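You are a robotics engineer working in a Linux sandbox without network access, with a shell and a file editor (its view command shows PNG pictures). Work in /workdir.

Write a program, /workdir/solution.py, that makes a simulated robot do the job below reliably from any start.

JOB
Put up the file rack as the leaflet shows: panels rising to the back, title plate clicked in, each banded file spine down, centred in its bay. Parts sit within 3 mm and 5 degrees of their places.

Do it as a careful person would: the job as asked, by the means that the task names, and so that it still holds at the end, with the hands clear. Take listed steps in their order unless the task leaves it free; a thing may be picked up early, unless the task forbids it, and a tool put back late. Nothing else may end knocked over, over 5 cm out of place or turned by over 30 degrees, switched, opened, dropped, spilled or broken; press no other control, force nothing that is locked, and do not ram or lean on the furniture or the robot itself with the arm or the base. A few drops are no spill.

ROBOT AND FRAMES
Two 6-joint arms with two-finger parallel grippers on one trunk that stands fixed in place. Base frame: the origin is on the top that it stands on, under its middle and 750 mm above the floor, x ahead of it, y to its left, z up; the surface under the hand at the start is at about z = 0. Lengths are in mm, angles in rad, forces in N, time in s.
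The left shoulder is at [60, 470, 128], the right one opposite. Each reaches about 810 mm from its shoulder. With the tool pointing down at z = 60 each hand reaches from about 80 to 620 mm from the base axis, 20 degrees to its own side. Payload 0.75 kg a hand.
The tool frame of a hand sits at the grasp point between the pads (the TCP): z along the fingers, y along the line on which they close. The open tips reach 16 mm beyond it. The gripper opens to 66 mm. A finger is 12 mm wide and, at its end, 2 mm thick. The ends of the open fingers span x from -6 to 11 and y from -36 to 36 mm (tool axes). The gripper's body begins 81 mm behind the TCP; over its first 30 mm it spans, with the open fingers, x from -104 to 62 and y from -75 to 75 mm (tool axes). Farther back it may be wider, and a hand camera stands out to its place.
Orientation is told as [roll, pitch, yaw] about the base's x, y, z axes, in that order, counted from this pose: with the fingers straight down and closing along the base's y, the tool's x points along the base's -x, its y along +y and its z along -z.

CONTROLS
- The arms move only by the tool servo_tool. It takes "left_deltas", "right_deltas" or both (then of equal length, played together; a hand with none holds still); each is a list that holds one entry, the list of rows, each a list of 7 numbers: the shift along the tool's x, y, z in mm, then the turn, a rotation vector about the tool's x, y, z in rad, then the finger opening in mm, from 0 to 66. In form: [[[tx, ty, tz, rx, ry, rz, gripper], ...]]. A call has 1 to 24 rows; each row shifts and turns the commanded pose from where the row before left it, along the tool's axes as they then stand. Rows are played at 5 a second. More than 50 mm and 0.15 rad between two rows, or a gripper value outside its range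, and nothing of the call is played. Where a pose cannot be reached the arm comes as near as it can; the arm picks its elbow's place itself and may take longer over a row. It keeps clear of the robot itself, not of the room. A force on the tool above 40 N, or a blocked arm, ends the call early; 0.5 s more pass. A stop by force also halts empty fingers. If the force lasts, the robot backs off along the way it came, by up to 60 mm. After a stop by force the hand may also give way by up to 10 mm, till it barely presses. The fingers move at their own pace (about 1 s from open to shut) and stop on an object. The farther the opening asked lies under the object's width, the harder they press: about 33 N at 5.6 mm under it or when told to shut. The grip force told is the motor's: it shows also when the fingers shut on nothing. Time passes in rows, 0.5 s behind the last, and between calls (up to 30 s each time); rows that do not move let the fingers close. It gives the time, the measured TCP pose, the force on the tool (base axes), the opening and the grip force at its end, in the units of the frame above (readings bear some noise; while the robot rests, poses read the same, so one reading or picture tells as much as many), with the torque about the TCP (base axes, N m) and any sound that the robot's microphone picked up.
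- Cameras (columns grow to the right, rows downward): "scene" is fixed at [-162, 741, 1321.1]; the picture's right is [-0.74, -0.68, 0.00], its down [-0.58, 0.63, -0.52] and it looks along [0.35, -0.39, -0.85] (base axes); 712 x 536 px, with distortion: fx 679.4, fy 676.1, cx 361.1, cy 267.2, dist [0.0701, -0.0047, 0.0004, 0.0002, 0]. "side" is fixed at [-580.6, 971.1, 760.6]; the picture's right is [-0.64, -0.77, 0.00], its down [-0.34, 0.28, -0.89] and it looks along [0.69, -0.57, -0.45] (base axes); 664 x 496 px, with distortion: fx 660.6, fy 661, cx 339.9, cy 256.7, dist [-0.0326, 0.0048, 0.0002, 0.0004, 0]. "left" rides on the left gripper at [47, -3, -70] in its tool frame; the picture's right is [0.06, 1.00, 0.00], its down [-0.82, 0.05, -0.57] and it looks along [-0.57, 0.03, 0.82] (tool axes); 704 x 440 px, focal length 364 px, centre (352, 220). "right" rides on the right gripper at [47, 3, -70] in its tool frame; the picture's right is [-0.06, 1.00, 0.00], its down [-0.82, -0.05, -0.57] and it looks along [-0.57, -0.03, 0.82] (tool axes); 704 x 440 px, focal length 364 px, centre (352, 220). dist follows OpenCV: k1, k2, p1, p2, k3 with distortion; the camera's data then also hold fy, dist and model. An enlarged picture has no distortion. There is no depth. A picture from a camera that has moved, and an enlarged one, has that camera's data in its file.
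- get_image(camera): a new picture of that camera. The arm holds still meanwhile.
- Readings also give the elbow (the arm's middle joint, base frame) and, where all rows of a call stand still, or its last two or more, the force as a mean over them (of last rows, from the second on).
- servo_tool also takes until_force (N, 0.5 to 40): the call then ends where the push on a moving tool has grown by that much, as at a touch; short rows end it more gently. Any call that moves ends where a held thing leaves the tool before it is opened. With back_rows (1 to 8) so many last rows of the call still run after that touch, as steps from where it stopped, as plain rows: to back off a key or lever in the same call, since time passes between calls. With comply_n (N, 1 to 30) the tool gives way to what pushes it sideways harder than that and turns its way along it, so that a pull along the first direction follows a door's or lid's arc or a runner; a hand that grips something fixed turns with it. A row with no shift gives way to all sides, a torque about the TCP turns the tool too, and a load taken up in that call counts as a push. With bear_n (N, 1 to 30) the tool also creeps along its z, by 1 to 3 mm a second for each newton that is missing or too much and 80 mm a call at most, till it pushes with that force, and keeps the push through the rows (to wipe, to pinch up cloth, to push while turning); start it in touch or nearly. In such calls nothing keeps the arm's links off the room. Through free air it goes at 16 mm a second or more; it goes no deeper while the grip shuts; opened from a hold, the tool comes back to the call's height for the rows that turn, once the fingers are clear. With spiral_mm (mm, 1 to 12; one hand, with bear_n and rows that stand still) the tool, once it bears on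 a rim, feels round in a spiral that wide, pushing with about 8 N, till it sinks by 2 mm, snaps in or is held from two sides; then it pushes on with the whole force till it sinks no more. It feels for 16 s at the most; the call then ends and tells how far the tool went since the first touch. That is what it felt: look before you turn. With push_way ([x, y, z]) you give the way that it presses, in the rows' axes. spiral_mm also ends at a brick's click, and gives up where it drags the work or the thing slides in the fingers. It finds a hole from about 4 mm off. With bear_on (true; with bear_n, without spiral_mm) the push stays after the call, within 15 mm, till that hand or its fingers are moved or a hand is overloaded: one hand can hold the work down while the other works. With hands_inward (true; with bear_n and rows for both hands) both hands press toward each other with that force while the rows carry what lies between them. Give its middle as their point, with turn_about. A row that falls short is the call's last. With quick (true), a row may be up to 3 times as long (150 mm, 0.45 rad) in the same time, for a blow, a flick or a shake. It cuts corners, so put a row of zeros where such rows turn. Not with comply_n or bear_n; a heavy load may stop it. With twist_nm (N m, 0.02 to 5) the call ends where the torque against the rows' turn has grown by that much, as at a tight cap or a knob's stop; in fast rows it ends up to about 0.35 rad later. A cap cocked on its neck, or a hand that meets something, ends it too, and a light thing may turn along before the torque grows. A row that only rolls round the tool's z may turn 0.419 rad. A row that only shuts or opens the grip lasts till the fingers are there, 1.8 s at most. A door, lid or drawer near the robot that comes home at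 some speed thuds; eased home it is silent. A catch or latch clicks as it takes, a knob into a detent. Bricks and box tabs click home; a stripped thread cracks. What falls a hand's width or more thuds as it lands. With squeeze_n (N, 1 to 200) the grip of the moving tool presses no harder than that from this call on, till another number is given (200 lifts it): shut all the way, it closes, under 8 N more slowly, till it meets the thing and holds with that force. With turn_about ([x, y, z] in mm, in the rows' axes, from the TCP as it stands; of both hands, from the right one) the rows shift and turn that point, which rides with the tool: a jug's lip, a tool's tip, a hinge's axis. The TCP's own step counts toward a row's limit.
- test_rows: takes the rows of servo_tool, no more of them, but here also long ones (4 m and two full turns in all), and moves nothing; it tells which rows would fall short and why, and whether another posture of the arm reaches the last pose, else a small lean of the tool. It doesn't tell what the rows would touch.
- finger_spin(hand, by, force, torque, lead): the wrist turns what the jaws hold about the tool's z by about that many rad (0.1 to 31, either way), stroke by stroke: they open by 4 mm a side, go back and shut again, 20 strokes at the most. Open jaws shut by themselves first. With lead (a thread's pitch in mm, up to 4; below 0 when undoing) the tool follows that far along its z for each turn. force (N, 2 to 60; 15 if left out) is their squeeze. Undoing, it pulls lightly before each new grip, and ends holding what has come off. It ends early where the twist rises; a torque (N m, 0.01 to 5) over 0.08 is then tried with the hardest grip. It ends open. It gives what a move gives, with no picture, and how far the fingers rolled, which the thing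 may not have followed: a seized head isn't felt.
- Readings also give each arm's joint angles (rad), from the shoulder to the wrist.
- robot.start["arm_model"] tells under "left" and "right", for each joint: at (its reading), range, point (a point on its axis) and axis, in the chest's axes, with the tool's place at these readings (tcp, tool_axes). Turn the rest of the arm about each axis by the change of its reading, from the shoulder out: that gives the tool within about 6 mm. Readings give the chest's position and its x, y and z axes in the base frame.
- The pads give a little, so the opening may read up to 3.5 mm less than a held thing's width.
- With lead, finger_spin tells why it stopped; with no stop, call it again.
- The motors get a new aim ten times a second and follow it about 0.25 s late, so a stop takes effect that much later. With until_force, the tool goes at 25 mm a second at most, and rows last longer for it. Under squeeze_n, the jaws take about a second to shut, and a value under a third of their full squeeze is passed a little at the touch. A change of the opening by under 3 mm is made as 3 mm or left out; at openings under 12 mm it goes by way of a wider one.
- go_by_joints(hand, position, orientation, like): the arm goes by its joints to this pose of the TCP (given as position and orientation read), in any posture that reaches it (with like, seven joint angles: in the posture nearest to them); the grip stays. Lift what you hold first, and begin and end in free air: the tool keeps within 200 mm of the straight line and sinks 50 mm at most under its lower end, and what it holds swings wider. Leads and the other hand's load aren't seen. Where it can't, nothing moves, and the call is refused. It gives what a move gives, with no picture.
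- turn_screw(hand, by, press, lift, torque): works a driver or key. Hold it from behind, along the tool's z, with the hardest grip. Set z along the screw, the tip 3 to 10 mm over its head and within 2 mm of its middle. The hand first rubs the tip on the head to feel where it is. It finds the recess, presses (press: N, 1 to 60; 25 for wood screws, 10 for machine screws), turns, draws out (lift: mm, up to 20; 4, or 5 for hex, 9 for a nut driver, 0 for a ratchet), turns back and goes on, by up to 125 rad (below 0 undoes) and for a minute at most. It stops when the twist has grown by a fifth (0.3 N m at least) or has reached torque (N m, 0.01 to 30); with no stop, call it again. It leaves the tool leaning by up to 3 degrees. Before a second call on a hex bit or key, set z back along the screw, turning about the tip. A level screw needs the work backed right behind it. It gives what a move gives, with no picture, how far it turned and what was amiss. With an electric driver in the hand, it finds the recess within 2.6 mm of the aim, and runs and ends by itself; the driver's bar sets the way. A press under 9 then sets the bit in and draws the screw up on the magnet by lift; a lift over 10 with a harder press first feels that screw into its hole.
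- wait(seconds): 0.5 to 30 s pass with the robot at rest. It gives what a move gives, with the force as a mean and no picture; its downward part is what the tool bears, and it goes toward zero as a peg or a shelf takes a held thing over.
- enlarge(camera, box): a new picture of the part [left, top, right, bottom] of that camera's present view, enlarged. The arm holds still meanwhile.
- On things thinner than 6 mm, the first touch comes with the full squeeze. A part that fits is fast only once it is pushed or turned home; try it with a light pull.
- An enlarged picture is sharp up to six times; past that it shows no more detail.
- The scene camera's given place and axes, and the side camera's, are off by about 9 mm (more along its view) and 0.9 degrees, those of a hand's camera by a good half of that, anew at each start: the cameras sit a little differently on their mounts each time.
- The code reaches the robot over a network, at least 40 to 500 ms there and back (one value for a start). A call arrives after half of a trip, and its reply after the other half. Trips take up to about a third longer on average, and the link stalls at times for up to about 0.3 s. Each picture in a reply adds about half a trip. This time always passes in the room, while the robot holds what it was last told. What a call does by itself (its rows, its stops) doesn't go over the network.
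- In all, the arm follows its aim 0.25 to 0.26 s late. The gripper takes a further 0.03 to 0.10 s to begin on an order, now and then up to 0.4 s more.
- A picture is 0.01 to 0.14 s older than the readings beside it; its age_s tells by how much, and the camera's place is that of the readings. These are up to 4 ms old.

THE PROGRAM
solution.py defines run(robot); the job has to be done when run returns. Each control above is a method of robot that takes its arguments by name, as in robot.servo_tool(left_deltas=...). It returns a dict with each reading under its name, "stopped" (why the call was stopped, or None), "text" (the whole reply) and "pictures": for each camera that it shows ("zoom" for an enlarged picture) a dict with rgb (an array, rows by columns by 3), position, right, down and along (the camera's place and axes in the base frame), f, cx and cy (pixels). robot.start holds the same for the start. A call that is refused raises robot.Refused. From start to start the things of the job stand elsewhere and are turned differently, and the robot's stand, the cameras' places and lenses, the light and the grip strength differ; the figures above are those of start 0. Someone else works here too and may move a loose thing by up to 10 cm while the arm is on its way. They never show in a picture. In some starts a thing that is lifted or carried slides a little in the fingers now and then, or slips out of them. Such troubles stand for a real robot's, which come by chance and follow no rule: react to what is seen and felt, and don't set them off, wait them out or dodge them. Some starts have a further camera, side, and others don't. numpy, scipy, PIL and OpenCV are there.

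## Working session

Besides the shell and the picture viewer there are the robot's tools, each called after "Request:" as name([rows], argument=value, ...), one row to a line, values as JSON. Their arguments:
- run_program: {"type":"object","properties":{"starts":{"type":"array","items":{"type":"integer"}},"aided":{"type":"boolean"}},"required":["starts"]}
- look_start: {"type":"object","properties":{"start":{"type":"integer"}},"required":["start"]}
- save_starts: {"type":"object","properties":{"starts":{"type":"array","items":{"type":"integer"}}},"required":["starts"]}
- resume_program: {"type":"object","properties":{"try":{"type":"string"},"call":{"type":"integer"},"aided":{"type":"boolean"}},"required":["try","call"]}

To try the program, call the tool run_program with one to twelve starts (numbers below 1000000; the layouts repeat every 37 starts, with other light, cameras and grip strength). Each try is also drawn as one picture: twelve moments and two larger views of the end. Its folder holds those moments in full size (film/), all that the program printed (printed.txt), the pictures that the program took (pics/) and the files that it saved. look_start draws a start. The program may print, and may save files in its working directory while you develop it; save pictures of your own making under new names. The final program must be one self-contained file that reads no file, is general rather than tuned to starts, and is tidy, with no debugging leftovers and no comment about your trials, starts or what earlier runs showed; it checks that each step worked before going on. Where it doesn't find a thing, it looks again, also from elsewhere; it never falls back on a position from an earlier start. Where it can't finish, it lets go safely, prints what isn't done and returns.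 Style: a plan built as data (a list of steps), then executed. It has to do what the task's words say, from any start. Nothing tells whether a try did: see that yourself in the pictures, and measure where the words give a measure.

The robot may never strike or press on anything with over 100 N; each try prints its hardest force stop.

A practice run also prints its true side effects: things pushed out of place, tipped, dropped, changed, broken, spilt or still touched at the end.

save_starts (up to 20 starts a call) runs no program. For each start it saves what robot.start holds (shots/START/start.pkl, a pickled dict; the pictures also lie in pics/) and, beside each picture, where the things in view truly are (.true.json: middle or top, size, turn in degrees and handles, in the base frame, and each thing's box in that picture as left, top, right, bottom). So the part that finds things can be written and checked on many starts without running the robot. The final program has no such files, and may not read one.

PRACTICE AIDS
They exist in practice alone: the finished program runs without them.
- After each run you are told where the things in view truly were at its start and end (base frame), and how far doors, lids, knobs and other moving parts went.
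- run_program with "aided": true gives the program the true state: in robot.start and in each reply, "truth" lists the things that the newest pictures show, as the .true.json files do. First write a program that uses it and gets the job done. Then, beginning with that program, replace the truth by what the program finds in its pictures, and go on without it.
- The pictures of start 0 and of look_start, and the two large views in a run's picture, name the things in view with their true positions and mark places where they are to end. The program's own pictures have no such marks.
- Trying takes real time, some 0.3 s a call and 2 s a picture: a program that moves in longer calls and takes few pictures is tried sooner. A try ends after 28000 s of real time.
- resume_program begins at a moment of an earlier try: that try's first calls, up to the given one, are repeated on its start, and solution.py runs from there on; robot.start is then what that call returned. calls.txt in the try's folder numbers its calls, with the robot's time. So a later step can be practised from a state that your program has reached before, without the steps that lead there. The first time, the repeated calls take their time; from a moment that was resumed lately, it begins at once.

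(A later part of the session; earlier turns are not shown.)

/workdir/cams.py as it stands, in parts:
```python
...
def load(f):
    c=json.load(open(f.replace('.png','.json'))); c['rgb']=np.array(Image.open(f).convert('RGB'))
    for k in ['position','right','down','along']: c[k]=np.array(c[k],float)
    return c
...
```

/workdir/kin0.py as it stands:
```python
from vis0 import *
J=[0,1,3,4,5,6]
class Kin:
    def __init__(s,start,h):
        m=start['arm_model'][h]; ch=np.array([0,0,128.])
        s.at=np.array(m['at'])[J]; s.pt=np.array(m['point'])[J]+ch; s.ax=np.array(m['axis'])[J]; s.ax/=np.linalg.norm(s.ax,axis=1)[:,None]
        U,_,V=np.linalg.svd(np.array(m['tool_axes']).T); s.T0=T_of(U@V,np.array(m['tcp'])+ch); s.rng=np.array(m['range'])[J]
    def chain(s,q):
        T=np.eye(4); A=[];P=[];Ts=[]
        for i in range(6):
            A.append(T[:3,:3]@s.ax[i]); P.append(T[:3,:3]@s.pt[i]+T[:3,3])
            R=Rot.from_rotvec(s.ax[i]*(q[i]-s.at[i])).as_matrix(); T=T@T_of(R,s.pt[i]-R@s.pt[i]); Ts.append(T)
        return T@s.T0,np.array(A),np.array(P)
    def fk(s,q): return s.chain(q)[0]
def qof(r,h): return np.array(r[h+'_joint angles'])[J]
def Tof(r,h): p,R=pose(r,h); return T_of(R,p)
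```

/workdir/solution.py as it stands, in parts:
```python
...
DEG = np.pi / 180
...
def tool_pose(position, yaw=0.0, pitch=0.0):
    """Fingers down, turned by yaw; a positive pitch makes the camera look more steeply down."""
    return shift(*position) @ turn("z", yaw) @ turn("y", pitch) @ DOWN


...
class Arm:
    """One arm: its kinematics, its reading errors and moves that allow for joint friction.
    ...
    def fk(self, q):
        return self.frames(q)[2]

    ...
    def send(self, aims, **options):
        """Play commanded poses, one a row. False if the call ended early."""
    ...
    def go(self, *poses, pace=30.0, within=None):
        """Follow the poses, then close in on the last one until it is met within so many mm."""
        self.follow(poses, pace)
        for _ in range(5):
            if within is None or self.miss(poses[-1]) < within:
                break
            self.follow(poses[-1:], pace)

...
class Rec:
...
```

View /workdir/start0/pics/000_scene.png

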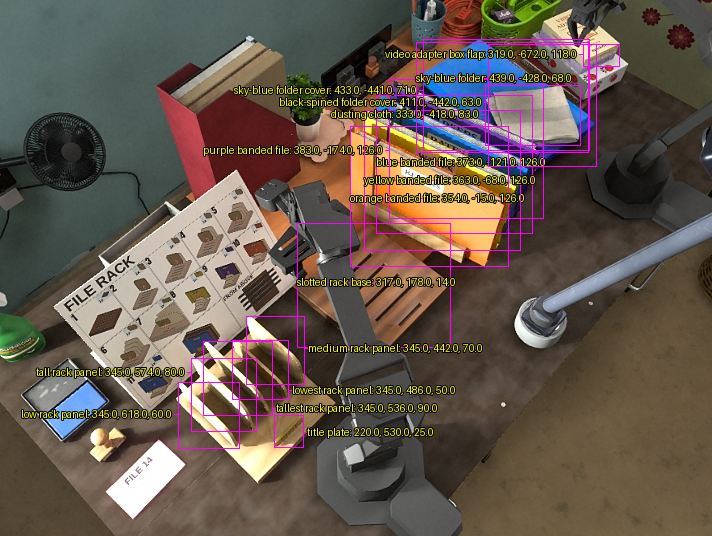

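View /workdir/start0/pics/000_left.png

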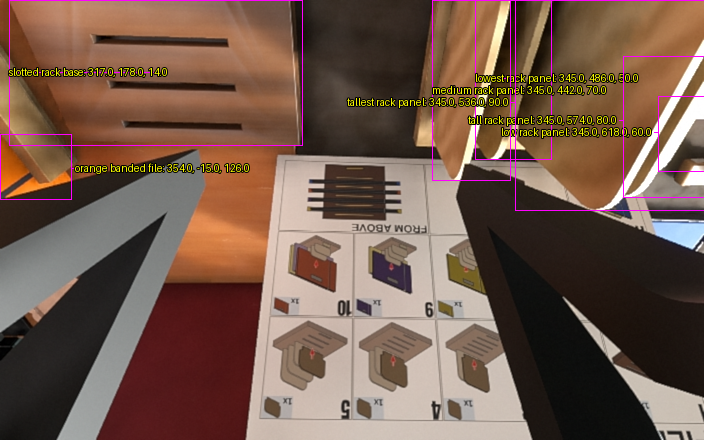

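```bash
cd /workdir; cat tab.py; python3 tab.py; cat shots/0/pics/000_scene.true.json | head -c 5000; ls runs/*; cat runs/008_start18/printed.txt
```

```text
import json,glob,pickle,os
for s in sorted(int(x) for x in os.listdir('shots')):
    if not os.path.exists(f'shots/{s}/start.pkl'): continue
    T={}
    for f in glob.glob(f'shots/{s}/pics/*.true.json'):
        for t in json.load(open(f))['things']: T[t['name']]=t
    st=pickle.load(open(f'shots/{s}/start.pkl','rb'))
    print('==',s,st['left_position'],st['right_position'],st['left_elbow'],st['pictures']['scene']['position'],st['pictures']['scene']['f'],st['pictures']['left']['f'],list(st['pictures']))
    o=[]
    for n,t in T.items():
        if any(k in n for k in ['rack','banded','title','holder','stand','leaflet']):
            o.append(f"{n.replace(' rack panel','').replace(' banded file','')}:{[int(x) for x in t['centre']]}y{t.get('yaw'):.0f}t{t.get('tilt')}")
    print('   ',' '.join(o).replace(', ',','))
== 0 [313.3, 346.2, 323.3] [300.7, -470.2, 326.2] [58.0, 471.0, 434.0] [-162.   741.  1321.1] 679.4 363.9 ['scene', 'right', 'left', 'side']
    slotted rack base:[317,178,14]y-89t0 lowest:[345,486,50]y-90t0 low:[345,618,60]y-90t0 medium:[345,442,70]y-90t0 tall:[345,574,80]y-90t0 tallest:[345,536,90]y-90t4 blue:[373,-121,126]y-80t0 orange:[354,-15,126]y-80t0 purple:[383,-174,126]y-80t0 yellow:[363,-68,126]y-80t0 title plate:[220,530,25]y-90t0
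== 1 [306.1, 357.5, 263.3] [300.4, -470.1, 326.5] [36.0, 481.1, 432.9] [-555.1  999.8 1357.6] 712.8 363.9 ['scene', 'right', 'left', 'side']
    slotted rack base:[320,110,14]y-90t0 lowest:[345,386,50]y-90t0 low:[345,518,60]y-90t0 medium:[345,342,70]y-90t0 tall:[345,474,80]y-90t0 tallest:[345,436,90]y-90t4 blue:[351,-200,126]y-101t0 orange:[371,-94,126]y-101t0 purple:[341,-253,126]y-101t0 yellow:[361,-147,126]y-101t0 title plate:[220,430,25]y-90t0 panel holder:[315,430,10]y-90t0
== 2 [327.0, 450.5, 309.0] [300.6, -469.9, 326.3] [39.0, 472.0, 433.0] [-103.1  816.  1295.5] 664.1 363.9 ['scene', 'right', 'left', 'side']
    slotted rack base:[320,210,14]y-90t0 lowest:[345,486,50]y-90t0 low:[345,618,60]y-90t0 medium:[345,442,70]y-90t0 tall:[345,574,80]y-90t0 tallest:[345,536,90]y-90t4 blue:[381,-107,126]y-86t0 orange:[374,1,126]y-86t0 purple:[385,-161,126]y-86t0 yellow:[378,-53,126]y-86t0 title plate:[220,530,25]y-90t0
== 3 [235.8, 346.3, 376.1] [300.7, -470.4, 326.0] [22.1, 497.1, 429.8] [ 310.3  326.7 1209.8] 414.5 363.9 ['scene', 'right', 'left', 'side']
    slotted rack base:[317,197,14]y-91t0 lowest:[345,486,50]y-90t0 low:[345,618,60]y-90t0 medium:[345,442,70]y-90t0 tall:[345,574,80]y-90t0 tallest:[345,536,90]y-90t4 blue:[362,-175,126]y-91t0 orange:[363,-67,126]y-91t0 purple:[361,-229,126]y-91t0 yellow:[362,-121,126]y-91t0 title plate:[220,530,25]y-90t0
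== 4 [284.7, 434.7, 377.0] [300.5, -470.0, 326.4] [25.8, 474.9, 432.0] [-613.1  999.9 1432.4] 712.8 363.9 ['scene', 'right', 'left', 'side']
    slotted rack base:[320,181,14]y-89t0 lowest:[345,486,50]y-90t0 low:[345,618,60]y-90t0 medium:[345,442,70]y-90t0 tall:[345,574,80]y-90t0 tallest:[345,536,90]y-90t4 blue:[380,-131,126]y-91t0 orange:[382,-23,126]y-91t0 purple:[378,-184,126]y-91t0 yellow:[381,-77,126]y-91t0 title plate:[220,530,25]y-90t0
== 5 [313.6, 335.3, 315.7] [300.2, -469.8, 326.1] [60.0, 470.0, 433.8] [ -34.7  595.1 1028.6] 450.9 363.9 ['scene', 'right', 'left', 'side']
    slotted rack base:[320,210,14]y-91t0 lowest:[345,486,50]y-90t0 low:[345,618,60]y-90t0 medium:[345,442,70]y-90t0 tall:[345,574,80]y-90t0 tallest:[345,536,90]y-90t4 blue:[336,-176,126]y-95t0 orange:[346,-68,126]y-95t0 purple:[332,-230,126]y-95t0 yellow:[341,-122,126]y-95t0 title plate:[220,530,25]y-90t0
== 8 [342.0, 419.3, 331.0] [300.5, -470.0, 326.4] [64.1, 469.0, 434.1] [-194.6  762.2 1303.2] 676.9 363.9 ['scene', 'right', 'left', 'side']
    slotted rack base:[314,201,14]y-89t0 lowest:[345,486,50]y-90t0 low:[345,618,60]y-90t0 medium:[345,442,70]y-90t0 tall:[345,574,80]y-90t0 tallest:[345,536,90]y-90t4 blue:[357,-171,126]y-82t0 orange:[342,-64,126]y-82t0 purple:[365,-225,126]y-82t0 yellow:[350,-118,126]y-82t0 title plate:[220,530,25]y-90t0
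== 10 [303.2, 404.0, 292.4] [300.4, -470.0, 326.0] [21.0, 481.0, 430.9] [ 496.5  398.5 1172.2] 451.8 363.9 ['scene', 'right', 'left', 'side']
    slotted rack base:[321,205,14]y-90t0 lowest:[345,486,50]y-90t0 low:[345,618,60]y-90t0 medium:[345,442,70]y-90t0 tall:[345,574,80]y-90t0 tallest:[345,536,90]y-90t4 blue:[374,-165,126]y-81t0 orange:[358,-58,126]y-81t0 purple:[382,-219,126]y-81t0 yellow:[366,-112,126]y-81t0 title plate:[220,530,25]y-90t0
== 11 [296.0, 195.4, 261.9] [286.7, -43.0, 259.5] [102.9, 419.0, 426.9] [1284.7  732.7 1423.4] 712.8 363.9 ['scene', 'right', 'left', 'side']
    slotted rack base:[320,10,14]y-90t0 lowest:[345,286,50]y-90t0 low:[345,418,60]y-90t0 medium:[345,242,70]y-90t0 tall:[345,374,80]y-90t0 tallest:[345,336,90]y-90t4 blue:[416,-311,126]y-71t0 orange:[381,-209,126]y-71t0 purple:[434,-362,126]y-71t0 yellow:[399,-260,126]y-71t0 title plate:[220,330,25]y-90t0 panel holder:[315,330,10]y-90t0 file rack leaflet:[558,298,133]y-89t0 folder stand:[408,-286,25]y-71t0
== 12 [229.4, 350.4, 372.9] [300.6, -470.2, 326.1] [16.0, 501.0, 428.9] [ 673.   151.7 1142.3] 483.4 363.9 ['scene', 'right', 'left', 'side']
    slotted rack base:[313,112,14]y-93t0 lowest:[345,436,50]y-90t0 low:[345,568,60]y-90t0 medium:[345,392,70]y-90t0 tall:[345,524,80]y-90t0 tallest:[345,486,90]y-90t4 blue:[345,-189,126]y-102t0 orange:[368,-84,126]y-102t0 purple:[333,-242,126]y-102t0 yellow:[356,-137,126]y-102t0 title plate:[220,480,25]y-90t0
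== 13 [274.5, 403.6, 376.0] [300.5, -469.9, 326.0] [24.1, 481.1, 432.0] [ 378.3  383.7 1558.5] 603.2 363.9 ['scene', 'right', 'left', 'side']
    slotted rack base:[320,210,14]y-90t0 lowest:[345,486,50]y-90t0 low:[345,618,60]y-90t0 medium:[345,442,70]y-90t0 tall:[345,574,80]y-90t0 tallest:[345,536,90]y-90t4 blue:[421,-148,126]y-81t0 orange:[405,-42,126]y-81t0 purple:[429,-202,126]y-81t0 yellow:[413,-95,126]y-81t0 title plate:[220,530,25]y-90t0
== 14 [308.6, 175.0, 262.2] [287.6, -40.6, 260.3] [118.9, 400.8, 420.0] [860.6 -30.1 952.7] 514.3 363.9 ['scene', 'right', 'left', 'side']
    slotted rack base:[320,10,14]y-90t0 lowest:[345,286,50]y-90t0 low:[345,418,60]y-90t0 medium:[345,242,70]y-90t0 tall:[345,374,80]y-90t0 tallest:[345,336,90]y-90t4 blue:[374,-328,126]y-101t0 orange:[395,-222,126]y-101t0 purple:[363,-381,126]y-101t0 yellow:[384,-275,126]y-101t0 title plate:[220,330,25]y-90t0 panel holder:[315,330,10]y-90t0 file rack leaflet:[554,280,133]y-90t0 folder stand:[379,-301,25]y-101t0
== 15 [277.2, 405.8, 345.0] [300.7, -469.7, 326.5] [13.0, 483.9, 430.1] [ 499.3  180.5 1196.7] 560.2 363.9 ['scene', 'right', 'left', 'side']
    slotted rack base:[312,138,14]y-91t0 lowest:[345,436,50]y-90t0 low:[345,568,60]y-90t0 medium:[345,392,70]y-90t0 tall:[345,524,80]y-90t0 tallest:[345,486,90]y-90t4 blue:[366,-205,126]y-93t0 orange:[373,-97,126]y-93t0 purple:[363,-259,126]y-93t0 yellow:[369,-151,126]y-93t0 title plate:[220,480,25]y-90t0
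== 16 [295.3, 407.6, 263.4] [300.7, -470.3, 326.2] [9.0, 484.1, 428.8] [1102.2  550.5 1237.7] 700.9 363.9 ['scene', 'right', 'left', 'side']
    slotted rack base:[312,161,14]y-87t0 lowest:[345,486,50]y-90t0 low:[345,618,60]y-90t0 medium:[345,442,70]y-90t0 tall:[345,574,80]y-90t0 tallest:[345,536,90]y-90t4 blue:[370,-167,126]y-80t0 orange:[351,-61,126]y-80t0 purple:[379,-220,126]y-80t0 yellow:[360,-114,126]y-80t0 title plate:[220,530,25]y-90t0 panel holder:[315,530,10]y-90t0
== 17 [311.7, 169.1, 262.3] [286.2, -615.2, 283.4] [123.0, 395.1, 418.0] [985.9  41.1 973.8] 511.6 363.9 ['scene', 'right', 'left', 'side']
    slotted rack base:[320,10,14]y-90t0 lowest:[345,286,50]y-90t0 low:[345,418,60]y-90t0 medium:[345,242,70]y-90t0 tall:[345,374,80]y-90t0 tallest:[345,336,90]y-90t4 blue:[425,-330,126]y-81t0 orange:[409,-224,126]y-81t0 purple:[434,-384,126]y-81t0 yellow:[417,-277,126]y-81t0 title plate:[220,330,25]y-90t0
== 18 [303.3, 183.5, 261.9] [286.9, -44.2, 261.0] [112.1, 409.1, 422.9] [906.3 -32.2 863.8] 527.2 363.9 ['scene', 'right', 'left', 'side']
    slotted rack base:[320,10,14]y-90t0 lowest:[345,286,50]y-90t0 low:[345,418,60]y-90t0 medium:[345,242,70]y-90t0 tall:[345,374,80]y-90t0 tallest:[345,336,90]y-90t4 blue:[338,-299,126]y-90t0 orange:[338,-191,126]y-90t0 purple:[338,-353,126]y-90t0 yellow:[338,-245,126]y-90t0 title plate:[220,330,25]y-90t0 panel holder:[315,330,10]y-90t0 file rack leaflet:[554,280,133]y-90t0 folder stand:[338,-272,25]y-90t0
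== 19 [278.8, 312.7, 351.0] [300.4, -470.2, 325.9] [56.2, 472.9, 433.9] [-161.7  751.4 1269.6] 668.1 363.9 ['scene', 'right', 'left', 'side']
    slotted rack base:[320,160,14]y-90t0 lowest:[345,436,50]y-90t0 low:[345,568,60]y-90t0 medium:[345,392,70]y-90t0 tall:[345,524,80]y-90t0 tallest:[345,486,90]y-90t4 blue:[382,-190,126]y-104t0 orange:[407,-85,126]y-104t0 purple:[369,-243,126]y-104t0 yellow:[394,-138,126]y-104t0 title plate:[220,480,25]y-90t0
== 20 [319.9, 339.1, 262.7] [300.4, -470.0, 326.2] [55.0, 473.1, 433.9] [ 309.1  317.7 1209.4] 448.9 363.9 ['scene', 'right', 'left', 'side']
    slotted rack base:[320,210,14]y-90t0 lowest:[345,486,50]y-90t0 low:[345,618,60]y-90t0 medium:[345,442,70]y-90t0 tall:[345,574,80]y-90t0 tallest:[345,536,90]y-90t4 blue:[374,-99,126]y-85t0 orange:[365,9,126]y-85t0 purple:[379,-153,126]y-85t0 yellow:[370,-45,126]y-85t0 title plate:[220,530,25]y-90t0
== 21 [317.2, 467.5, 286.6] [300.7, -469.8, 326.2] [24.0, 470.1, 431.9] [-594.8  929.  1484.6] 712.8 363.9 ['scene', 'right', 'left', 'side']
    slotted rack base:[319,204,14]y-90t0 lowest:[345,486,50]y-90t0 low:[345,618,60]y-90t0 medium:[345,442,70]y-90t0 tall:[345,574,80]y-90t0 tallest:[345,536,90]y-90t4 blue:[365,-109,126]y-82t0 orange:[351,-2,126]y-82t0 purple:[373,-162,126]y-82t0 yellow:[358,-55,126]y-82t0 title plate:[220,530,25]y-90t0 panel holder:[315,530,10]y-90t0
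== 22 [307.8, 175.3, 298.2] [344.9, -82.2, 260.4] [122.9, 394.7, 417.9] [889.3  17.6 955.4] 529.4 363.9 ['scene', 'right', 'left', 'side']
    slotted rack base:[320,10,14]y-90t0 lowest:[345,286,50]y-90t0 low:[345,418,60]y-90t0 medium:[345,242,70]y-90t0 tall:[345,374,80]y-90t0 tallest:[345,336,90]y-90t4 blue:[426,-297,126]y-83t0 orange:[413,-190,126]y-83t0 purple:[433,-351,126]y-83t0 yellow:[420,-244,126]y-83t0 title plate:[220,330,25]y-90t0 folder stand:[423,-271,25]y-83t0 panel holder:[315,330,10]y-90t0 file rack leaflet:[554,280,133]y-90t0
== 23 [277.4, 410.1, 338.2] [300.4, -469.9, 326.4] [9.0, 484.0, 428.9] [ 608.1  344.2 1512.4] 712.8 363.9 ['scene', 'right', 'left', 'side']
    slotted rack base:[318,160,14]y-90t0 lowest:[345,436,50]y-90t0 low:[345,568,60]y-90t0 medium:[345,392,70]y-90t0 tall:[345,524,80]y-90t0 tallest:[345,486,90]y-90t4 blue:[389,-186,126]y-111t0 orange:[427,-85,126]y-111t0 purple:[370,-237,126]y-111t0 yellow:[408,-136,126]y-111t0 title plate:[220,480,25]y-90t0
== 24 [339.2, 310.3, 262.2] [300.3, -470.6, 326.5] [82.0, 457.1, 433.1] [-224.7  758.5 1185.9] 699.9 363.9 ['scene', 'right', 'left', 'side']
    slotted rack base:[313,85,14]y-91t0 lowest:[345,386,50]y-90t0 low:[345,518,60]y-90t0 medium:[345,342,70]y-90t0 tall:[345,474,80]y-90t0 tallest:[345,436,90]y-90t4 blue:[365,-262,126]y-102t0 orange:[387,-156,126]y-102t0 purple:[355,-315,126]y-102t0 yellow:[376,-209,126]y-102t0 title plate:[220,430,25]y-90t0 panel holder:[315,430,10]y-90t0 file rack leaflet:[554,380,133]y-90t0
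== 25 [260.5, 328.3, 337.9] [300.6, -470.1, 326.3] [32.0, 490.2, 432.0] [1034.5  196.7  932.7] 475.1 363.9 ['scene', 'right', 'left', 'side']
    slotted rack base:[314,202,14]y-88t0 lowest:[345,486,50]y-90t0 low:[345,618,60]y-90t0 medium:[345,442,70]y-90t0 tall:[345,574,80]y-90t0 tallest:[345,536,90]y-90t4 blue:[381,-173,126]y-90t0 orange:[381,-65,126]y-90t0 purple:[381,-227,126]y-90t0 yellow:[381,-119,126]y-90t0 title plate:[220,530,25]y-90t0
== 26 [306.0, 178.6, 262.0] [276.8, -88.3, 282.1] [116.1, 404.0, 421.0] [1142.  -229.8 1175.3] 712.8 363.9 ['scene', 'right', 'left', 'side']
    slotted rack base:[320,10,14]y-90t0 lowest:[345,286,50]y-90t0 low:[345,418,60]y-90t0 medium:[345,242,70]y-90t0 tall:[345,374,80]y-90t0 tallest:[345,336,90]y-90t4 blue:[348,-342,126]y-112t0 orange:[388,-241,126]y-112t0 purple:[328,-392,126]y-112t0 yellow:[368,-291,126]y-112t0 title plate:[220,330,25]y-90t0 panel holder:[315,330,10]y-90t0 file rack leaflet:[556,265,133]y-91t0 folder stand:[358,-316,25]y-112t0
== 27 [274.1, 316.3, 318.3] [300.5, -470.0, 326.1] [41.8, 482.9, 433.1] [ 426.7  228.8 1524.9] 657.3 363.9 ['scene', 'right', 'left', 'side']
    slotted rack base:[314,105,14]y-91t0 lowest:[345,386,50]y-90t0 low:[345,518,60]y-90t0 medium:[345,342,70]y-90t0 tall:[345,474,80]y-90t0 tallest:[345,436,90]y-90t4 blue:[363,-199,126]y-101t0 orange:[383,-93,126]y-101t0 purple:[353,-253,126]y-101t0 yellow:[373,-146,126]y-101t0 title plate:[220,430,25]y-90t0
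== 28 [316.0, 437.0, 317.1] [300.6, -470.0, 326.5] [31.8, 473.9, 432.9] [  79.7  556.4 1489.3] 605.9 363.9 ['scene', 'right', 'left', 'side']
    slotted rack base:[318,200,14]y-88t0 lowest:[345,486,50]y-90t0 low:[345,618,60]y-90t0 medium:[345,442,70]y-90t0 tall:[345,574,80]y-90t0 tallest:[345,536,90]y-90t4 blue:[393,-104,126]y-82t0 orange:[379,3,126]y-82t0 purple:[400,-158,126]y-82t0 yellow:[386,-51,126]y-82t0 title plate:[220,530,25]y-90t0
== 29 [355.5, 394.0, 326.1] [300.5, -470.0, 326.3] [81.1, 464.9, 433.1] [-156.9  823.5 1284.1] 683.1 363.9 ['scene', 'right', 'left', 'side']
    slotted rack base:[314,215,14]y-88t0 lowest:[345,486,50]y-90t0 low:[345,618,60]y-90t0 medium:[345,442,70]y-90t0 tall:[345,574,80]y-90t0 tallest:[345,536,90]y-90t4 blue:[347,-140,126]y-87t0 orange:[341,-32,126]y-87t0 purple:[349,-194,126]y-87t0 yellow:[344,-86,126]y-87t0 title plate:[220,530,25]y-90t0
== 30 [315.1, 387.5, 263.5] [300.7, -469.6, 326.4] [33.1, 479.1, 432.9] [ 901.2  348.1 1015.6] 492.7 363.9 ['scene', 'right', 'left', 'side']
    slotted rack base:[320,210,14]y-90t0 lowest:[345,486,50]y-90t0 low:[345,618,60]y-90t0 medium:[345,442,70]y-90t0 tall:[345,574,80]y-90t0 tallest:[345,536,90]y-90t4 blue:[384,-110,126]y-73t0 orange:[353,-6,126]y-73t0 purple:[400,-161,126]y-73t0 yellow:[369,-58,126]y-73t0 title plate:[220,530,25]y-90t0 panel holder:[315,530,10]y-90t0
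== 31 [324.2, 488.5, 336.6] [300.9, -470.2, 326.3] [44.1, 469.0, 433.1] [-175.3  801.5 1271.6] 679.4 363.9 ['scene', 'right', 'left', 'side']
    slotted rack base:[320,210,14]y-90t0 lowest:[345,486,50]y-90t0 low:[345,618,60]y-90t0 medium:[345,442,70]y-90t0 tall:[345,574,80]y-90t0 tallest:[345,536,90]y-90t4 blue:[390,-124,126]y-80t0 orange:[372,-18,126]y-80t0 purple:[399,-178,126]y-80t0 yellow:[381,-71,126]y-80t0 title plate:[220,530,25]y-90t0
== 32 [338.2, 461.1, 322.2] [300.4, -469.9, 326.5] [53.1, 469.8, 433.9] [ 469.9  -18.8 1227.2] 425.8 363.9 ['scene', 'right', 'left', 'side']
    slotted rack base:[319,223,14]y-89t0 lowest:[345,486,50]y-90t0 low:[345,618,60]y-90t0 medium:[345,442,70]y-90t0 tall:[345,574,80]y-90t0 tallest:[345,536,90]y-90t4 blue:[407,-154,126]y-84t0 orange:[395,-46,126]y-84t0 purple:[412,-208,126]y-84t0 yellow:[401,-100,126]y-84t0 title plate:[220,530,25]y-90t0
== 33 [334.8, 453.7, 323.7] [300.2, -470.1, 326.6] [50.9, 471.1, 434.1] [  -2.1  196.4 1122.1] 590.7 363.9 ['scene', 'right', 'left', 'side']
    slotted rack base:[320,110,14]y-90t0 lowest:[345,386,50]y-90t0 low:[345,518,60]y-90t0 medium:[345,342,70]y-90t0 tall:[345,474,80]y-90t0 tallest:[345,436,90]y-90t4 blue:[390,-254,126]y-94t0 orange:[397,-146,126]y-94t0 purple:[387,-307,126]y-94t0 yellow:[394,-200,126]y-94t0 title plate:[220,430,25]y-90t0
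== 34 [295.5, 458.0, 356.0] [300.7, -470.5, 326.2] [23.8, 471.8, 431.9] [-513.1  915.2 1542.9] 712.8 363.9 ['scene', 'right', 'left', 'side']
    slotted rack base:[318,202,14]y-93t0 lowest:[345,486,50]y-90t0 low:[345,618,60]y-90t0 medium:[345,442,70]y-90t0 tall:[345,574,80]y-90t0 tallest:[345,536,90]y-90t4 blue:[381,-172,126]y-89t0 orange:[379,-64,126]y-89t0 purple:[382,-226,126]y-89t0 yellow:[380,-118,126]y-89t0 title plate:[220,530,25]y-90t0
== 35 [317.6, 398.8, 316.8] [300.4, -470.0, 326.0] [41.2, 475.1, 433.1] [-187.6  742.3 1322.4] 680.7 363.9 ['scene', 'right', 'left', 'side']
    slotted rack base:[315,209,14]y-93t0 lowest:[345,486,50]y-90t0 low:[345,618,60]y-90t0 medium:[345,442,70]y-90t0 tall:[345,574,80]y-90t0 tallest:[345,536,90]y-90t4 blue:[349,-165,126]y-86t0 orange:[341,-57,126]y-86t0 purple:[353,-219,126]y-86t0 yellow:[345,-111,126]y-86t0 title plate:[220,530,25]y-90t0
== 36 [338.2, 246.9, 263.1] [348.4, -67.2, 260.0] [107.1, 431.9, 427.9] [1030.5  179.   813.5] 495.7 363.9 ['scene', 'right', 'left', 'side']
    slotted rack base:[311,16,14]y-91t0 lowest:[345,286,50]y-90t0 low:[345,418,60]y-90t0 medium:[345,242,70]y-90t0 tall:[345,374,80]y-90t0 tallest:[345,336,90]y-90t4 blue:[425,-319,126]y-82t0 orange:[410,-212,126]y-82t0 purple:[433,-372,126]y-82t0 yellow:[418,-265,126]y-82t0 title plate:[220,330,25]y-90t0 panel holder:[315,330,10]y-90t0 file rack leaflet:[550,265,133]y-89t0 folder stand:[422,-292,25]y-82t0
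== 43 [321.4, 268.9, 262.8] [348.0, -67.0, 260.4] [86.1, 450.0, 432.0] [  83.2 -119.1 1077.5] 497.9 363.9 ['scene', 'right', 'left', 'side']
    slotted rack base:[320,10,14]y-90t0 lowest:[345,286,50]y-90t0 low:[345,418,60]y-90t0 medium:[345,242,70]y-90t0 tall:[345,374,80]y-90t0 tallest:[345,336,90]y-90t4 blue:[397,-303,126]y-101t0 orange:[417,-197,126]y-101t0 purple:[387,-356,126]y-101t0 yellow:[407,-250,126]y-101t0 title plate:[220,330,25]y-90t0 panel holder:[315,330,10]y-90t0 file rack leaflet:[554,280,133]y-90t0 folder stand:[402,-276,25]y-101t0
== 44 [324.0, 264.8, 283.7] [349.1, -64.1, 262.0] [93.0, 445.0, 431.0] [1072.6   12.6 1221.5] 712.8 363.9 ['scene', 'right', 'left', 'side']
    slotted rack base:[320,10,14]y-90t0 lowest:[345,286,50]y-90t0 low:[345,418,60]y-90t0 medium:[345,242,70]y-90t0 tall:[345,374,80]y-90t0 tallest:[345,336,90]y-90t4 blue:[346,-300,126]y-106t0 orange:[376,-196,126]y-106t0 purple:[331,-352,126]y-106t0 yellow:[361,-248,126]y-106t0 title plate:[220,330,25]y-90t0 panel holder:[315,330,10]y-90t0 file rack leaflet:[556,288,133]y-90t0 folder stand:[354,-274,25]y-106t0
== 46 [308.1, 175.2, 262.3] [287.2, -613.6, 289.5] [118.2, 400.8, 420.1] [ 940.7  -48.9 1012.9] 498.2 363.9 ['scene', 'right', 'left', 'side']
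    slotted rack base:[320,10,14]y-90t0 lowest:[345,286,50]y-90t0 low:[345,418,60]y-90t0 medium:[345,242,70]y-90t0 tall:[345,374,80]y-90t0 tallest:[345,336,90]y-90t4 blue:[406,-327,126]y-105t0 orange:[434,-222,126]y-105t0 purple:[391,-379,126]y-105t0 yellow:[420,-274,126]y-105t0 title plate:[220,330,25]y-90t0
{"time_s": 0.0, "things": [{"name": "slotted rack base", "centre": [317.0, 178.0, 14.0], "size": [240.0, 240.0, 28.0], "yaw": -89.0, "tilt": 0, "foot_top_z": [0.0, 28.0], "box": [297, 223, 450, 347]}, {"name": "lowest rack panel", "centre": [345.0, 486.0, 50.0], "size": [6.0, 150.0, 90.0], "yaw": -90.0, "tilt": 0, "foot_top_z": [5.0, 95.0], "box": [232, 340, 288, 399]}, {"name": "low rack panel", "centre": [345.0, 618.0, 60.0], "size": [6.0, 150.0, 110.0], "yaw": -90.0, "tilt": 0, "foot_top_z": [5.0, 115.0], "box": [178, 382, 239, 448]}, {"name": "medium rack panel", "centre": [345.0, 442.0, 70.0], "size": [6.0, 150.0, 130.0], "yaw": -90.0, "tilt": 0, "foot_top_z": [5.0, 135.0], "box": [246, 316, 304, 384]}, {"name": "tall rack panel", "centre": [345.0, 574.0, 80.0], "size": [6.0, 150.0, 150.0], "yaw": -90.0, "tilt": 0, "foot_top_z": [5.0, 155.0], "box": [191, 358, 256, 431]}, {"name": "tallest rack panel", "centre": [345.0, 536.0, 90.0], "size": [6.0, 150.0, 170.0], "yaw": -90.0, "tilt": 4, "foot_top_z": [5.0, 175.0], "box": [203, 341, 272, 415]}, {"name": "blue banded file", "centre": [373.0, -121.0, 126.0], "size": [18.0, 360.0, 235.0], "yaw": -80.0, "tilt": 0, "foot_top_z": [8.0, 243.0], "box": [376, 95, 532, 233]}, {"name": "orange banded file", "centre": [354.0, -15.0, 126.0], "size": [18.0, 360.0, 235.0], "yaw": -80.0, "tilt": 0, "foot_top_z": [8.0, 243.0], "box": [350, 126, 508, 266]}, {"name": "purple banded file", "centre": [383.0, -174.0, 126.0], "size":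 [18.0, 360.0, 235.0], "yaw": -80.0, "tilt": 0, "foot_top_z": [8.0, 243.0], "box": [389, 79, 543, 218]}, {"name": "yellow banded file", "centre": [363.0, -68.0, 126.0], "size": [18.0, 360.0, 235.0], "yaw": -80.0, "tilt": 0, "foot_top_z": [8.0, 243.0], "box": [364, 110, 520, 250]}, {"name": "title plate", "centre": [220.0, 530.0, 25.0], "size": [70.0, 6.0, 34.0], "yaw": -90.0, "tilt": 0, "foot_top_z": [8.0, 42.0], "box": [274, 415, 303, 447]}, {"name": "dusting cloth", "centre": [333.0, -418.0, 83.0], "corners": [[461.0, -401.0, 75.0], [323.0, -295.0, 93.0], [215.0, -435.0, 73.0], [338.0, -544.0, 86.0]], "top_z": 102.0, "own_corners": [[461.0, -401.0, 75.0], [450.0, -387.0, 80.0], [452.0, -384.0, 86.0], [452.0, -410.0, 91.0]], "lies_open": 0.27, "box": [485, 85, 580, 145]}, {"name": "black-spined folder cover", "centre": [411.0, -442.0, 63.0], "handles": [[307.0, -533.0, 63.0]], "moves": "turns", "axis": [-0.99, 0.14, 0.0], "pivot": [430.0, -333.0, 64.0], "now": -0.0, "shut_open": [0.0, 182.0], "box": [488, 44, 596, 166]}, {"name": "sky-blue folder cover", "centre": [433.0, -441.0, 71.0], "handles": [[331.0, -536.0, 71.0]], "moves": "turns", "axis": [-0.99, 0.13, 0.0], "pivot": [452.0, -335.0, 72.0], "now": -0.0, "shut_open": [0.0, 182.0], "box": [423, 39, 589, 150]}, {"name": "video adapter box flap", "centre": [319.0, -672.0, 118.0], "handles": [[317.0, -672.0, 112.0]], "moves": "turns", "axis": [0.28, 0.96, 0.0], "pivot": [317.0, -672.0, 130.0], "now": 0.0, "shut_open": [0.0, 165.0], "box": [583, 44, 619, 66]}, {"name": "sky-blue folder", "centre": [439.0, -428.0, 68.0], "size": [232.0, 372.0, 8.0], "yaw": -98.0, "tilt": 0, "foot_top_z": [64.0, 72.0], "box": [416, 42, 588, 152]}]}runs/002_start1:
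pics

runs/004_start0:
calls.txt
film
film.png
pics
printed.txt
solution.py

runs/005_start2:
calls.txt
film
film.png
log.pkl
pics
printed.txt
solution.py

runs/006_start18:
calls.txt
film
film.png
log.pkl
pics
printed.txt
solution.py

runs/007_start2:
calls.txt
film
film.png
log.pkl
pics
printed.txt
solution.py

runs/008_start11:
calls.txt
film
film.png
log.pkl
pics
printed.txt
solution.py

runs/008_start14:
calls.txt
film
film.png
log.pkl
pics
printed.txt
solution.py

runs/008_start18:
calls.txt
film
film.png
log.pkl
pics
printed.txt
solution.py
left 0 [-0.72 -0.85  2.  ] [-0.17  0.29  0.08] 6 [-0.76  0.09 -1.  ] [ 0.11 -0.23 -0.09] [[2.0, -30.0, -4.0, -9.0, -8.0, 1.0], [5.0, 7.0, 14.0, -2.0, 2.0, 7.0]]
   #12 ['left hand out of reach, approached as far as the arm can: row 4 (row 4: the arm would meet the other arm; short by 28.0 mm and 0.052 rad)']
the left arm was stopped: None
   #13 ['right hand out of reach, approached as far as the arm can: row 1 (row 1: the arm would meet the other arm; short by 4.0 mm and 0.017 rad)']
the right arm was stopped: None
```

```bash
cd /workdir; tail -30 runs/007_start2/solution.py; cat t.py; python3 - <<'E'
import pickle
log=pickle.load(open('runs/007_start2/log.pkl','rb'))
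print(len(log)); print(log[3]['r'])
E
cat runs/007_start2/calls.txt | head -20; cat runs/008_start18/pics/*left.json | head -c 1500
```

```text
        return s.zoom(c,[max(0,u-w),max(0,v-w*.75),min(W,u+w),min(H,v+w*.75)])
    def tr(s,r,*names):
        for t in r.get('truth',[]):
            if any(n in t['name'] for n in names): print('   TRUE',t['name'],t['centre'],t.get('yaw'),t.get('tilt'),t.get('foot_top_z'))
    def save(s): pickle.dump(s.log,open('log.pkl','wb'))
def run(robot):
    x=X(robot); L='left'
    def p(t=''):
        r=x.r; print(t,r['time'],np.round(np.array(r['left_position'])-x.cmd[L][0],1),r['left_orientation'],r['left_force'])
    print(x.call('test_rows',left_deltas=[[[0,0,-400,0,0,0,66]]])['text'])
    print(x.call('test_rows',left_deltas=[[[0,0,-10,0,0,0,66]]])['text'])
    r=x.call('go_by_joints',hand=L,position=[340,300,250],orientation=[0,0,-1.57]); x.cmd[L]=(np.array([340,300,250.]),rmat([0,0,-1.57])); p('gbj')
    for t in (.5,1,2,4,8,16): x.call('wait',seconds=t); p('wait')
    P=np.array([380,200,170.])
    x.go(L,P,[0,0,-90],quiet=True); p('go')
    for t in (.5,1,2,4,8): x.call('wait',seconds=t); p('wait')
    x.go(L,P+[0,0,-30],quiet=True); p('down')
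    for i in range(3): x.call('servo_tool',left_deltas=[[[0,0,0,0,0,0,66]]*10]); p('still')
    P=P+[0,0,-30]
    for ax in (0,2):
      for s in [1]*7+[-1]*9:
        P=P+np.eye(3)[ax]*s*1.5; x.go(L,P,quiet=True); print(np.round(P,1),x.r['left_position'],x.r['left_orientation'],x.r['left_force'])
    for a in (6,3):
        rows=[]
        for k in np.linspace(1,0.1,11):
            d=np.array([1,.7,1,.003,.003,.003])*a*k*(-1)**len(rows); rows+=[d]
        rows=np.diff(np.vstack([np.zeros(6),rows,np.zeros(6),np.zeros(6)]),axis=0)
        x.go(L,P+[20,0,20],quiet=True);x.go(L,P,quiet=True); p('go')
        x.call('servo_tool',left_deltas=[[[*map(float,r),66] for r in rows]]); p('dither')
    x.save()
from kin0 import *
np.set_printoptions(precision=2,suppress=True,linewidth=200)
D=pickle.load(open('d2.pkl','rb')); st=pickle.load(open('shots/2/start.pkl','rb')); K=Kin(st,'left')
D=[d for i,d in enumerate(D) if i!=7]
M0=inv(Tof(st,'left'))@camT(st['pictures']['left'])
for mode in ['cam','tcp']:
    def f(v):
        o=[]
        for (T,l,Tc) in D:
            r=l['state']; q=qof(r,'left')
            Tt=K.fk(q+v[6:12])@inv(K.fk(q))@(Tc if mode=='cam' else Tof(r,'left')@M0)@expT(v[:6]); 
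            C=T_of(np.eye(3),[320,210,28]); e=logT(inv(C)@Tt@inv(T)@C); o.append(np.r_[e[:3],e[3:]*100])
        return np.r_[np.ravel(o),v[6:11]*3,v[11]*300]
    r=least_squares(f,np.zeros(12)); res=r.fun[:-6].reshape(-1,6)/[1,1,1,1.745,1.745,1.745]
    print(mode,res.std(0),'\n mount',r.x[:3],np.degrees(r.x[3:6]),'\n',np.degrees(r.x[6:]))
57
{'stopped': None, 'text': 'time: 3.0\nleft_position: [339.4, 301.0, 249.9]\nleft_orientation: [-0.004, 0.0, -1.564]\nleft_force: [-0.3, 0.7, 2.4]\nleft_mean force: [0.19, 0.41, 2.56]\nleft_ft_torque: [0.05, 0.13, 0.03]\nleft_finger_gap: 65.9\nleft_gripper_force: 0.0\nleft_joint angles: [0.543, -0.105, 0.0, 1.62, 0.002, 1.632, -1.023]\nleft_elbow: [84.0, 456.0, 433.1]\nright_position: [300.5, -469.9, 326.2]\nright_orientation: [0.0, 0.007, 0.003]\nright_force: [0.0, 0.0, 0.1]\nright_mean force: [0.24, 0.12, 0.25]\nright_ft_torque: [0.03, 0.02, 0.01]\nright_finger_gap: 65.9\nright_gripper_force: 0.0\nright_joint angles: [0.0, -0.335, 0.0, 1.585, 0.0, 1.901, -0.003]\nright_elbow: [17.1, -469.9, 431.0]\nchest position: [-0.2, 0.1, 128.0]\nchest axes: [[1.0, 0.0, 0.0], [0.0, 1.0, 0.0], [0.0, 0.0, 1.0]]', 'time': 3.0, 'left_position': [339.4, 301.0, 249.9], 'left_orientation': [-0.004, 0.0, -1.564], 'left_force': [-0.3, 0.7, 2.4], 'left_mean force': [0.19, 0.41, 2.56], 'left_ft_torque': [0.05, 0.13, 0.03], 'left_finger_gap': 65.9, 'left_gripper_force': 0.0, 'left_joint angles': [0.543, -0.105, 0.0, 1.62, 0.002, 1.632, -1.023], 'left_elbow': [84.0, 456.0, 433.1], 'right_position': [300.5, -469.9, 326.2], 'right_orientation': [0.0, 0.007, 0.003], 'right_force': [0.0, 0.0, 0.1], 'right_mean force': [0.24, 0.12, 0.25], 'right_ft_torque': [0.03, 0.02, 0.01], 'right_finger_gap': 65.9, 'right_gripper_force': 0.0, 'right_joint angles': [0.0, -0.335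, 0.0, 1.585, 0.0, 1.901, -0.003], 'right_elbow': [17.1, -469.9, 431.0], 'chest position': [-0.2, 0.1, 128.0], 'chest axes': [[1.0, 0.0, 0.0], [0.0, 1.0, 0.0], [0.0, 0.0, 1.0]]}
1 0.1 s test_rows
2 0.2 s test_rows
3 1.9 s go_by_joints
4 3.0 s wait
5 4.6 s wait
6 7.3 s wait
7 11.9 s wait
8 20.5 s wait
9 37.1 s wait
10 38.7 s servo_tool
11 39.9 s wait
12 41.5 s wait
13 44.1 s wait
14 48.7 s wait
15 57.4 s wait
16 58.2 s servo_tool
17 60.8 s servo_tool
18 63.5 s servo_tool
19 66.1 s servo_tool
20 66.9 s servo_tool
{"position": [257.7, 180.6, 333.0], "right": [-0.0575, 0.9983, 0.0091], "down": [0.8208, 0.042, 0.5697], "along": [0.5683, 0.0402, -0.8218], "f": 363.9, "cx": 352.0, "cy": 220.0, "age_s": 0.04}{"position": [209.1, 91.5, 361.2], "right": [0.4457, 0.8952, -0.001], "down": [0.7308, -0.3632, 0.578], "along": [0.517, -0.2583, -0.816], "f": 363.9, "cx": 352.0, "cy": 220.0, "age_s": 0.049}{"position": [208.9, 91.3, 361.2], "right": [0.4466, 0.8948, -0.0037], "down": [0.7325, -0.3632, 0.5758], "along": [0.5138, -0.2599, -0.8176], "f": 363.9, "cx": 352.0, "cy": 220.0, "age_s": 0.047}
```

```bash
cd /workdir; python3 - <<'E'
import pickle,numpy as np
np.set_printoptions(precision=2,suppress=True,linewidth=200)
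log=pickle.load(open('runs/007_start2/log.pkl','rb'))
for l in log[2:19]:
    r=l['r']; print(l['n'],l['name'][:5],r['time'],r['left_position'],r['left_orientation'],r['left_joint angles'],r['left_force'],r['right_position'],r['right_orientation'])
R=np.array([l['r']['right_position']+l['r']['right_orientation']+l['r']['right_joint angles'] for l in log if 'right_position' in l['r']])
print(R.std(0)*np.r_[1,1,1,[1000]*10], R.mean(0))
E
cat runs/007_start2/printed.txt | tail -42
```

```text
3 go_by 1.9 [339.5, 301.5, 250.8] [-0.002, -0.002, -1.562] [0.541, -0.106, 0.0, 1.618, 0.002, 1.632, -1.021] [1.6, -0.5, 3.9] [300.5, -469.9, 326.3] [0.0, 0.007, 0.003]
4 wait 3.0 [339.4, 301.0, 249.9] [-0.004, 0.0, -1.564] [0.543, -0.105, 0.0, 1.62, 0.002, 1.632, -1.023] [-0.3, 0.7, 2.4] [300.5, -469.9, 326.2] [0.0, 0.007, 0.003]
5 wait 4.6 [339.4, 301.0, 249.5] [-0.005, 0.0, -1.564] [0.543, -0.105, 0.0, 1.62, 0.002, 1.63, -1.023] [0.2, 0.2, 2.3] [300.5, -470.0, 326.2] [0.0, 0.007, 0.003]
6 wait 7.3 [339.4, 301.2, 248.9] [-0.005, 0.002, -1.564] [0.543, -0.105, 0.0, 1.621, 0.002, 1.63, -1.023] [-0.2, 0.8, 1.4] [300.5, -470.0, 326.2] [0.0, 0.007, 0.003]
7 wait 11.9 [339.1, 300.9, 248.2] [-0.007, 0.002, -1.566] [0.543, -0.103, 0.0, 1.623, 0.002, 1.63, -1.023] [-0.8, 0.3, 0.6] [300.5, -470.1, 326.2] [0.0, 0.007, 0.003]
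8 wait 20.5 [339.3, 300.7, 247.3] [-0.009, 0.004, -1.566] [0.545, -0.101, 0.0, 1.623, 0.002, 1.628, -1.023] [-1.6, 1.7, 0.1] [300.5, -470.2, 326.2] [-0.002, 0.007, 0.003]
9 wait 37.1 [339.9, 300.3, 246.5] [-0.01, 0.004, -1.566] [0.545, -0.099, 0.0, 1.623, 0.002, 1.628, -1.023] [-1.2, 0.3, 0.1] [300.5, -469.9, 326.2] [-0.002, 0.007, 0.005]
10 servo 38.7 [376.9, 204.6, 164.4] [-0.017, 0.012, -1.569] [0.696, 0.211, 0.0, 1.51, 0.002, 1.443, -0.874] [-5.8, 5.2, -1.2] [300.5, -469.9, 326.2] [-0.002, 0.007, 0.005]
11 wait 39.9 [377.4, 202.9, 164.3] [-0.015, 0.01, -1.569] [0.698, 0.215, 0.0, 1.504, 0.002, 1.442, -0.873] [-4.2, 4.8, -1.7] [300.5, -469.8, 326.2] [-0.002, 0.007, 0.005]
12 wait 41.5 [377.7, 202.6, 164.5] [-0.016, 0.009, -1.569] [0.698, 0.215, 0.0, 1.504, 0.002, 1.442, -0.873] [-4.3, 4.7, -1.5] [300.5, -469.8, 326.2] [-0.002, 0.007, 0.005]
13 wait 44.1 [378.2, 202.1, 164.7] [-0.014, 0.009, -1.571] [0.698, 0.215, 0.0, 1.503, 0.002, 1.44, -0.873] [-2.9, 3.0, -1.5] [300.5, -469.7, 326.2] [-0.002, 0.007, 0.005]
14 wait 48.7 [378.6, 201.6, 165.0] [-0.012, 0.007, -1.571] [0.7, 0.216, 0.0, 1.499, 0.002, 1.44, -0.873] [-3.8, 2.5, 0.2] [300.5, -469.7, 326.3] [-0.002, 0.007, 0.005]
15 wait 57.4 [378.9, 201.1, 164.5] [-0.01, 0.007, -1.571] [0.7, 0.218, 0.0, 1.497, 0.002, 1.438, -0.873] [-1.7, 1.6, 0.9] [300.6, -469.6, 326.3] [-0.002, 0.007, 0.005]
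16 servo 58.2 [379.9, 200.0, 140.4] [-0.003, 0.002, -1.571] [0.7, 0.232, 0.0, 1.562, 0.002, 1.353, -0.873] [2.0, -0.5, 3.4] [300.6, -469.6, 326.3] [-0.002, 0.007, 0.005]
17 servo 60.8 [379.7, 200.1, 138.9] [-0.005, 0.002, -1.571] [0.7, 0.232, 0.0, 1.566, 0.002, 1.349, -0.871] [0.6, -1.2, 3.7] [300.6, -469.5, 326.3] [-0.002, 0.007, 0.005]
18 servo 63.5 [379.4, 200.3, 138.0] [-0.007, 0.003, -1.571] [0.7, 0.234, 0.0, 1.567, 0.002, 1.349, -0.871] [0.0, -0.1, 2.2] [300.6, -469.5, 326.3] [-0.002, 0.007, 0.005]
19 servo 66.1 [379.1, 200.5, 137.3] [-0.007, 0.003, -1.571] [0.7, 0.234, 0.0, 1.567, 0.002, 1.349, -0.871] [0.0, 0.3, 3.0] [300.6, -469.5, 326.3] [-0.002, 0.007, 0.005]
[0.04 0.18 0.04 0.57 0.   0.62 0.95 0.62 0.   0.   0.57 0.   0.  ] [ 300.58 -469.59  326.22   -0.      0.01    0.      0.     -0.34    0.      1.58   -0.      1.9    -0.  ]
wait 48.7 [-1.4  1.6 -5. ] [-0.012, 0.007, -1.571] [-3.8, 2.5, 0.2]
wait 57.4 [-1.1  1.1 -5.5] [-0.01, 0.007, -1.571] [-1.7, 1.6, 0.9]
down 58.2 [-0.1  0.   0.4] [-0.003, 0.002, -1.571] [2.0, -0.5, 3.4]
still 60.8 [-0.3  0.1 -1.1] [-0.005, 0.002, -1.571] [0.6, -1.2, 3.7]
still 63.5 [-0.6  0.3 -2. ] [-0.007, 0.003, -1.571] [0.0, -0.1, 2.2]
still 66.1 [-0.9  0.5 -2.7] [-0.007, 0.003, -1.571] [0.0, 0.3, 3.0]
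[381.5 200.  140. ] [379.4, 200.7, 136.8] [-0.009, 0.005, -1.571] [-3.1, 1.4, 1.6]
[383. 200. 140.] [379.7, 200.8, 135.5] [-0.011, 0.007, -1.569] [-4.7, 3.4, -0.9]
[384.5 200.  140. ] [381.5, 201.9, 134.4] [-0.012, 0.009, -1.569] [-7.1, 5.5, -2.0]
[386. 200. 140.] [382.7, 202.3, 134.2] [-0.012, 0.007, -1.569] [-6.1, 5.1, -2.4]
[387.5 200.  140. ] [384.6, 201.3, 134.1] [-0.011, 0.007, -1.569] [-7.0, 5.6, -2.4]
[389. 200. 140.] [385.5, 200.9, 134.8] [-0.011, 0.007, -1.569] [-7.5, 5.5, -2.7]
[390.5 200.  140. ] [387.2, 201.2, 134.2] [-0.011, 0.007, -1.569] [-7.0, 4.8, -2.6]
[389. 200. 140.] [387.3, 201.1, 134.3] [-0.011, 0.007, -1.569] [-3.9, 3.5, -0.9]
[387.5 200.  140. ] [387.4, 201.1, 134.3] [-0.011, 0.007, -1.569] [-0.3, -0.1, -0.7]
[386. 200. 140.] [387.3, 201.1, 134.2] [-0.011, 0.007, -1.569] [0.7, 0.0, 0.9]
[384.5 200.  140. ] [386.0, 200.4, 134.0] [-0.012, 0.007, -1.569] [2.4, -1.9, 1.4]
[383. 200. 140.] [384.3, 200.7, 132.1] [-0.016, 0.011, -1.569] [5.4, -2.3, 2.6]
[381.5 200.  140. ] [382.7, 200.7, 131.1] [-0.019, 0.014, -1.569] [6.0, -3.5, 1.7]
[380. 200. 140.] [380.7, 200.6, 129.3] [-0.023, 0.017, -1.569] [5.3, -4.8, 1.4]
[378.5 200.  140. ] [379.1, 200.5, 127.8] [-0.026, 0.019, -1.569] [6.5, -4.5, 1.8]
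[377. 200. 140.] [377.7, 200.5, 126.5] [-0.028, 0.023, -1.569] [7.2, -5.5, 1.9]
[377.  200.  141.5] [377.3, 200.7, 126.1] [-0.03, 0.023, -1.569] [4.5, -4.3, -0.2]
[377. 200. 143.] [377.2, 200.7, 126.2] [-0.03, 0.023, -1.569] [3.7, -3.4, -2.3]
[377.  200.  144.5] [376.5, 201.2, 126.2] [-0.031, 0.025, -1.569] [3.1, -2.3, -1.7]
[377. 200. 146.] [376.1, 201.4, 126.7] [-0.035, 0.026, -1.569] [1.4, -0.5, -2.7]
[377.  200.  147.5] [375.6, 201.8, 127.1] [-0.037, 0.028, -1.571] [-0.6, 1.0, -4.6]
[377. 200. 149.] [375.1, 202.2, 127.6] [-0.038, 0.03, -1.571] [-0.4, 0.3, -5.0]
[377.  200.  150.5] [375.5, 201.9, 129.8] [-0.037, 0.029, -1.571] [0.2, 0.0, -3.8]
[377. 200. 149.] [375.6, 201.8, 130.2] [-0.037, 0.029, -1.571] [1.3, -1.0, -3.1]
[377.  200.  147.5] [375.5, 201.9, 130.6] [-0.037, 0.028, -1.571] [2.4, -2.4, -1.9]
[377. 200. 146.] [376.4, 201.2, 130.8] [-0.031, 0.024, -1.571] [4.3, -3.7, -0.8]
[377.  200.  144.5] [376.7, 200.9, 130.8] [-0.03, 0.023, -1.57] [5.6, -4.6, -0.2]
[377. 200. 143.] [377.4, 200.4, 130.2] [-0.026, 0.021, -1.571] [5.8, -3.9, 1.4]
[377.  200.  141.5] [377.5, 200.3, 130.1] [-0.026, 0.019, -1.571] [5.4, -4.8, 1.7]
[377. 200. 140.] [377.4, 199.9, 129.3] [-0.023, 0.018, -1.571] [6.5, -4.7, 2.2]
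[377.  200.  138.5] [377.3, 200.3, 128.1] [-0.023, 0.018, -1.571] [5.4, -4.1, 1.8]
[377. 200. 137.] [377.0, 200.5, 126.2] [-0.023, 0.018, -1.571] [5.6, -4.1, 2.3]
go 94.6 [  1.2   0.5 -13.7] [-0.03, 0.023, -1.569] [6.9, -5.7, 1.0]
dither 97.8 [ -0.3   0.1 -14.3] [-0.028, 0.023, -1.569] [4.4, -4.3, 0.3]
go 99.5 [  1.2   0.3 -15.3] [-0.033, 0.026, -1.571] [7.0, -6.3, 0.4]
dither 102.8 [ -0.6  -0.2 -16. ] [-0.032, 0.025, -1.571] [3.3, -3.0, -2.1]
```

```bash
cd /workdir; cat > e2.py <<'E'
def run(robot):
    rb=Rec(robot); rng=np.random.default_rng(1); D=[]
    for side,T in (('left',tool_pose((330,260,260),-90*DEG,-10*DEG)),('right',tool_pose((330,-330,330),0,-20*DEG))):
        a=Arm(rb,side); a.go(T,pace=25); q0=a.angles.copy()
        for k in range(60):
            n=(3,14)[k%2]
            e=rng.uniform(-1,1,6)*Arm.FRICTION*1.7+np.clip(q0-a.angles,-.004,.004)+[0,-.008,0,0,0,0]
            q=a.angles.copy(); t=a.reply['time']
            a.send([a.fk(q+e)]*n)
            D.append((side,n,e,a.angles-q,a.reply['time']-t,a.force))
    pickle.dump(D,open('id.pkl','wb'))
E
cat src/[a-x]*.py e2.py > solution.py
```

```text
(no output)
```

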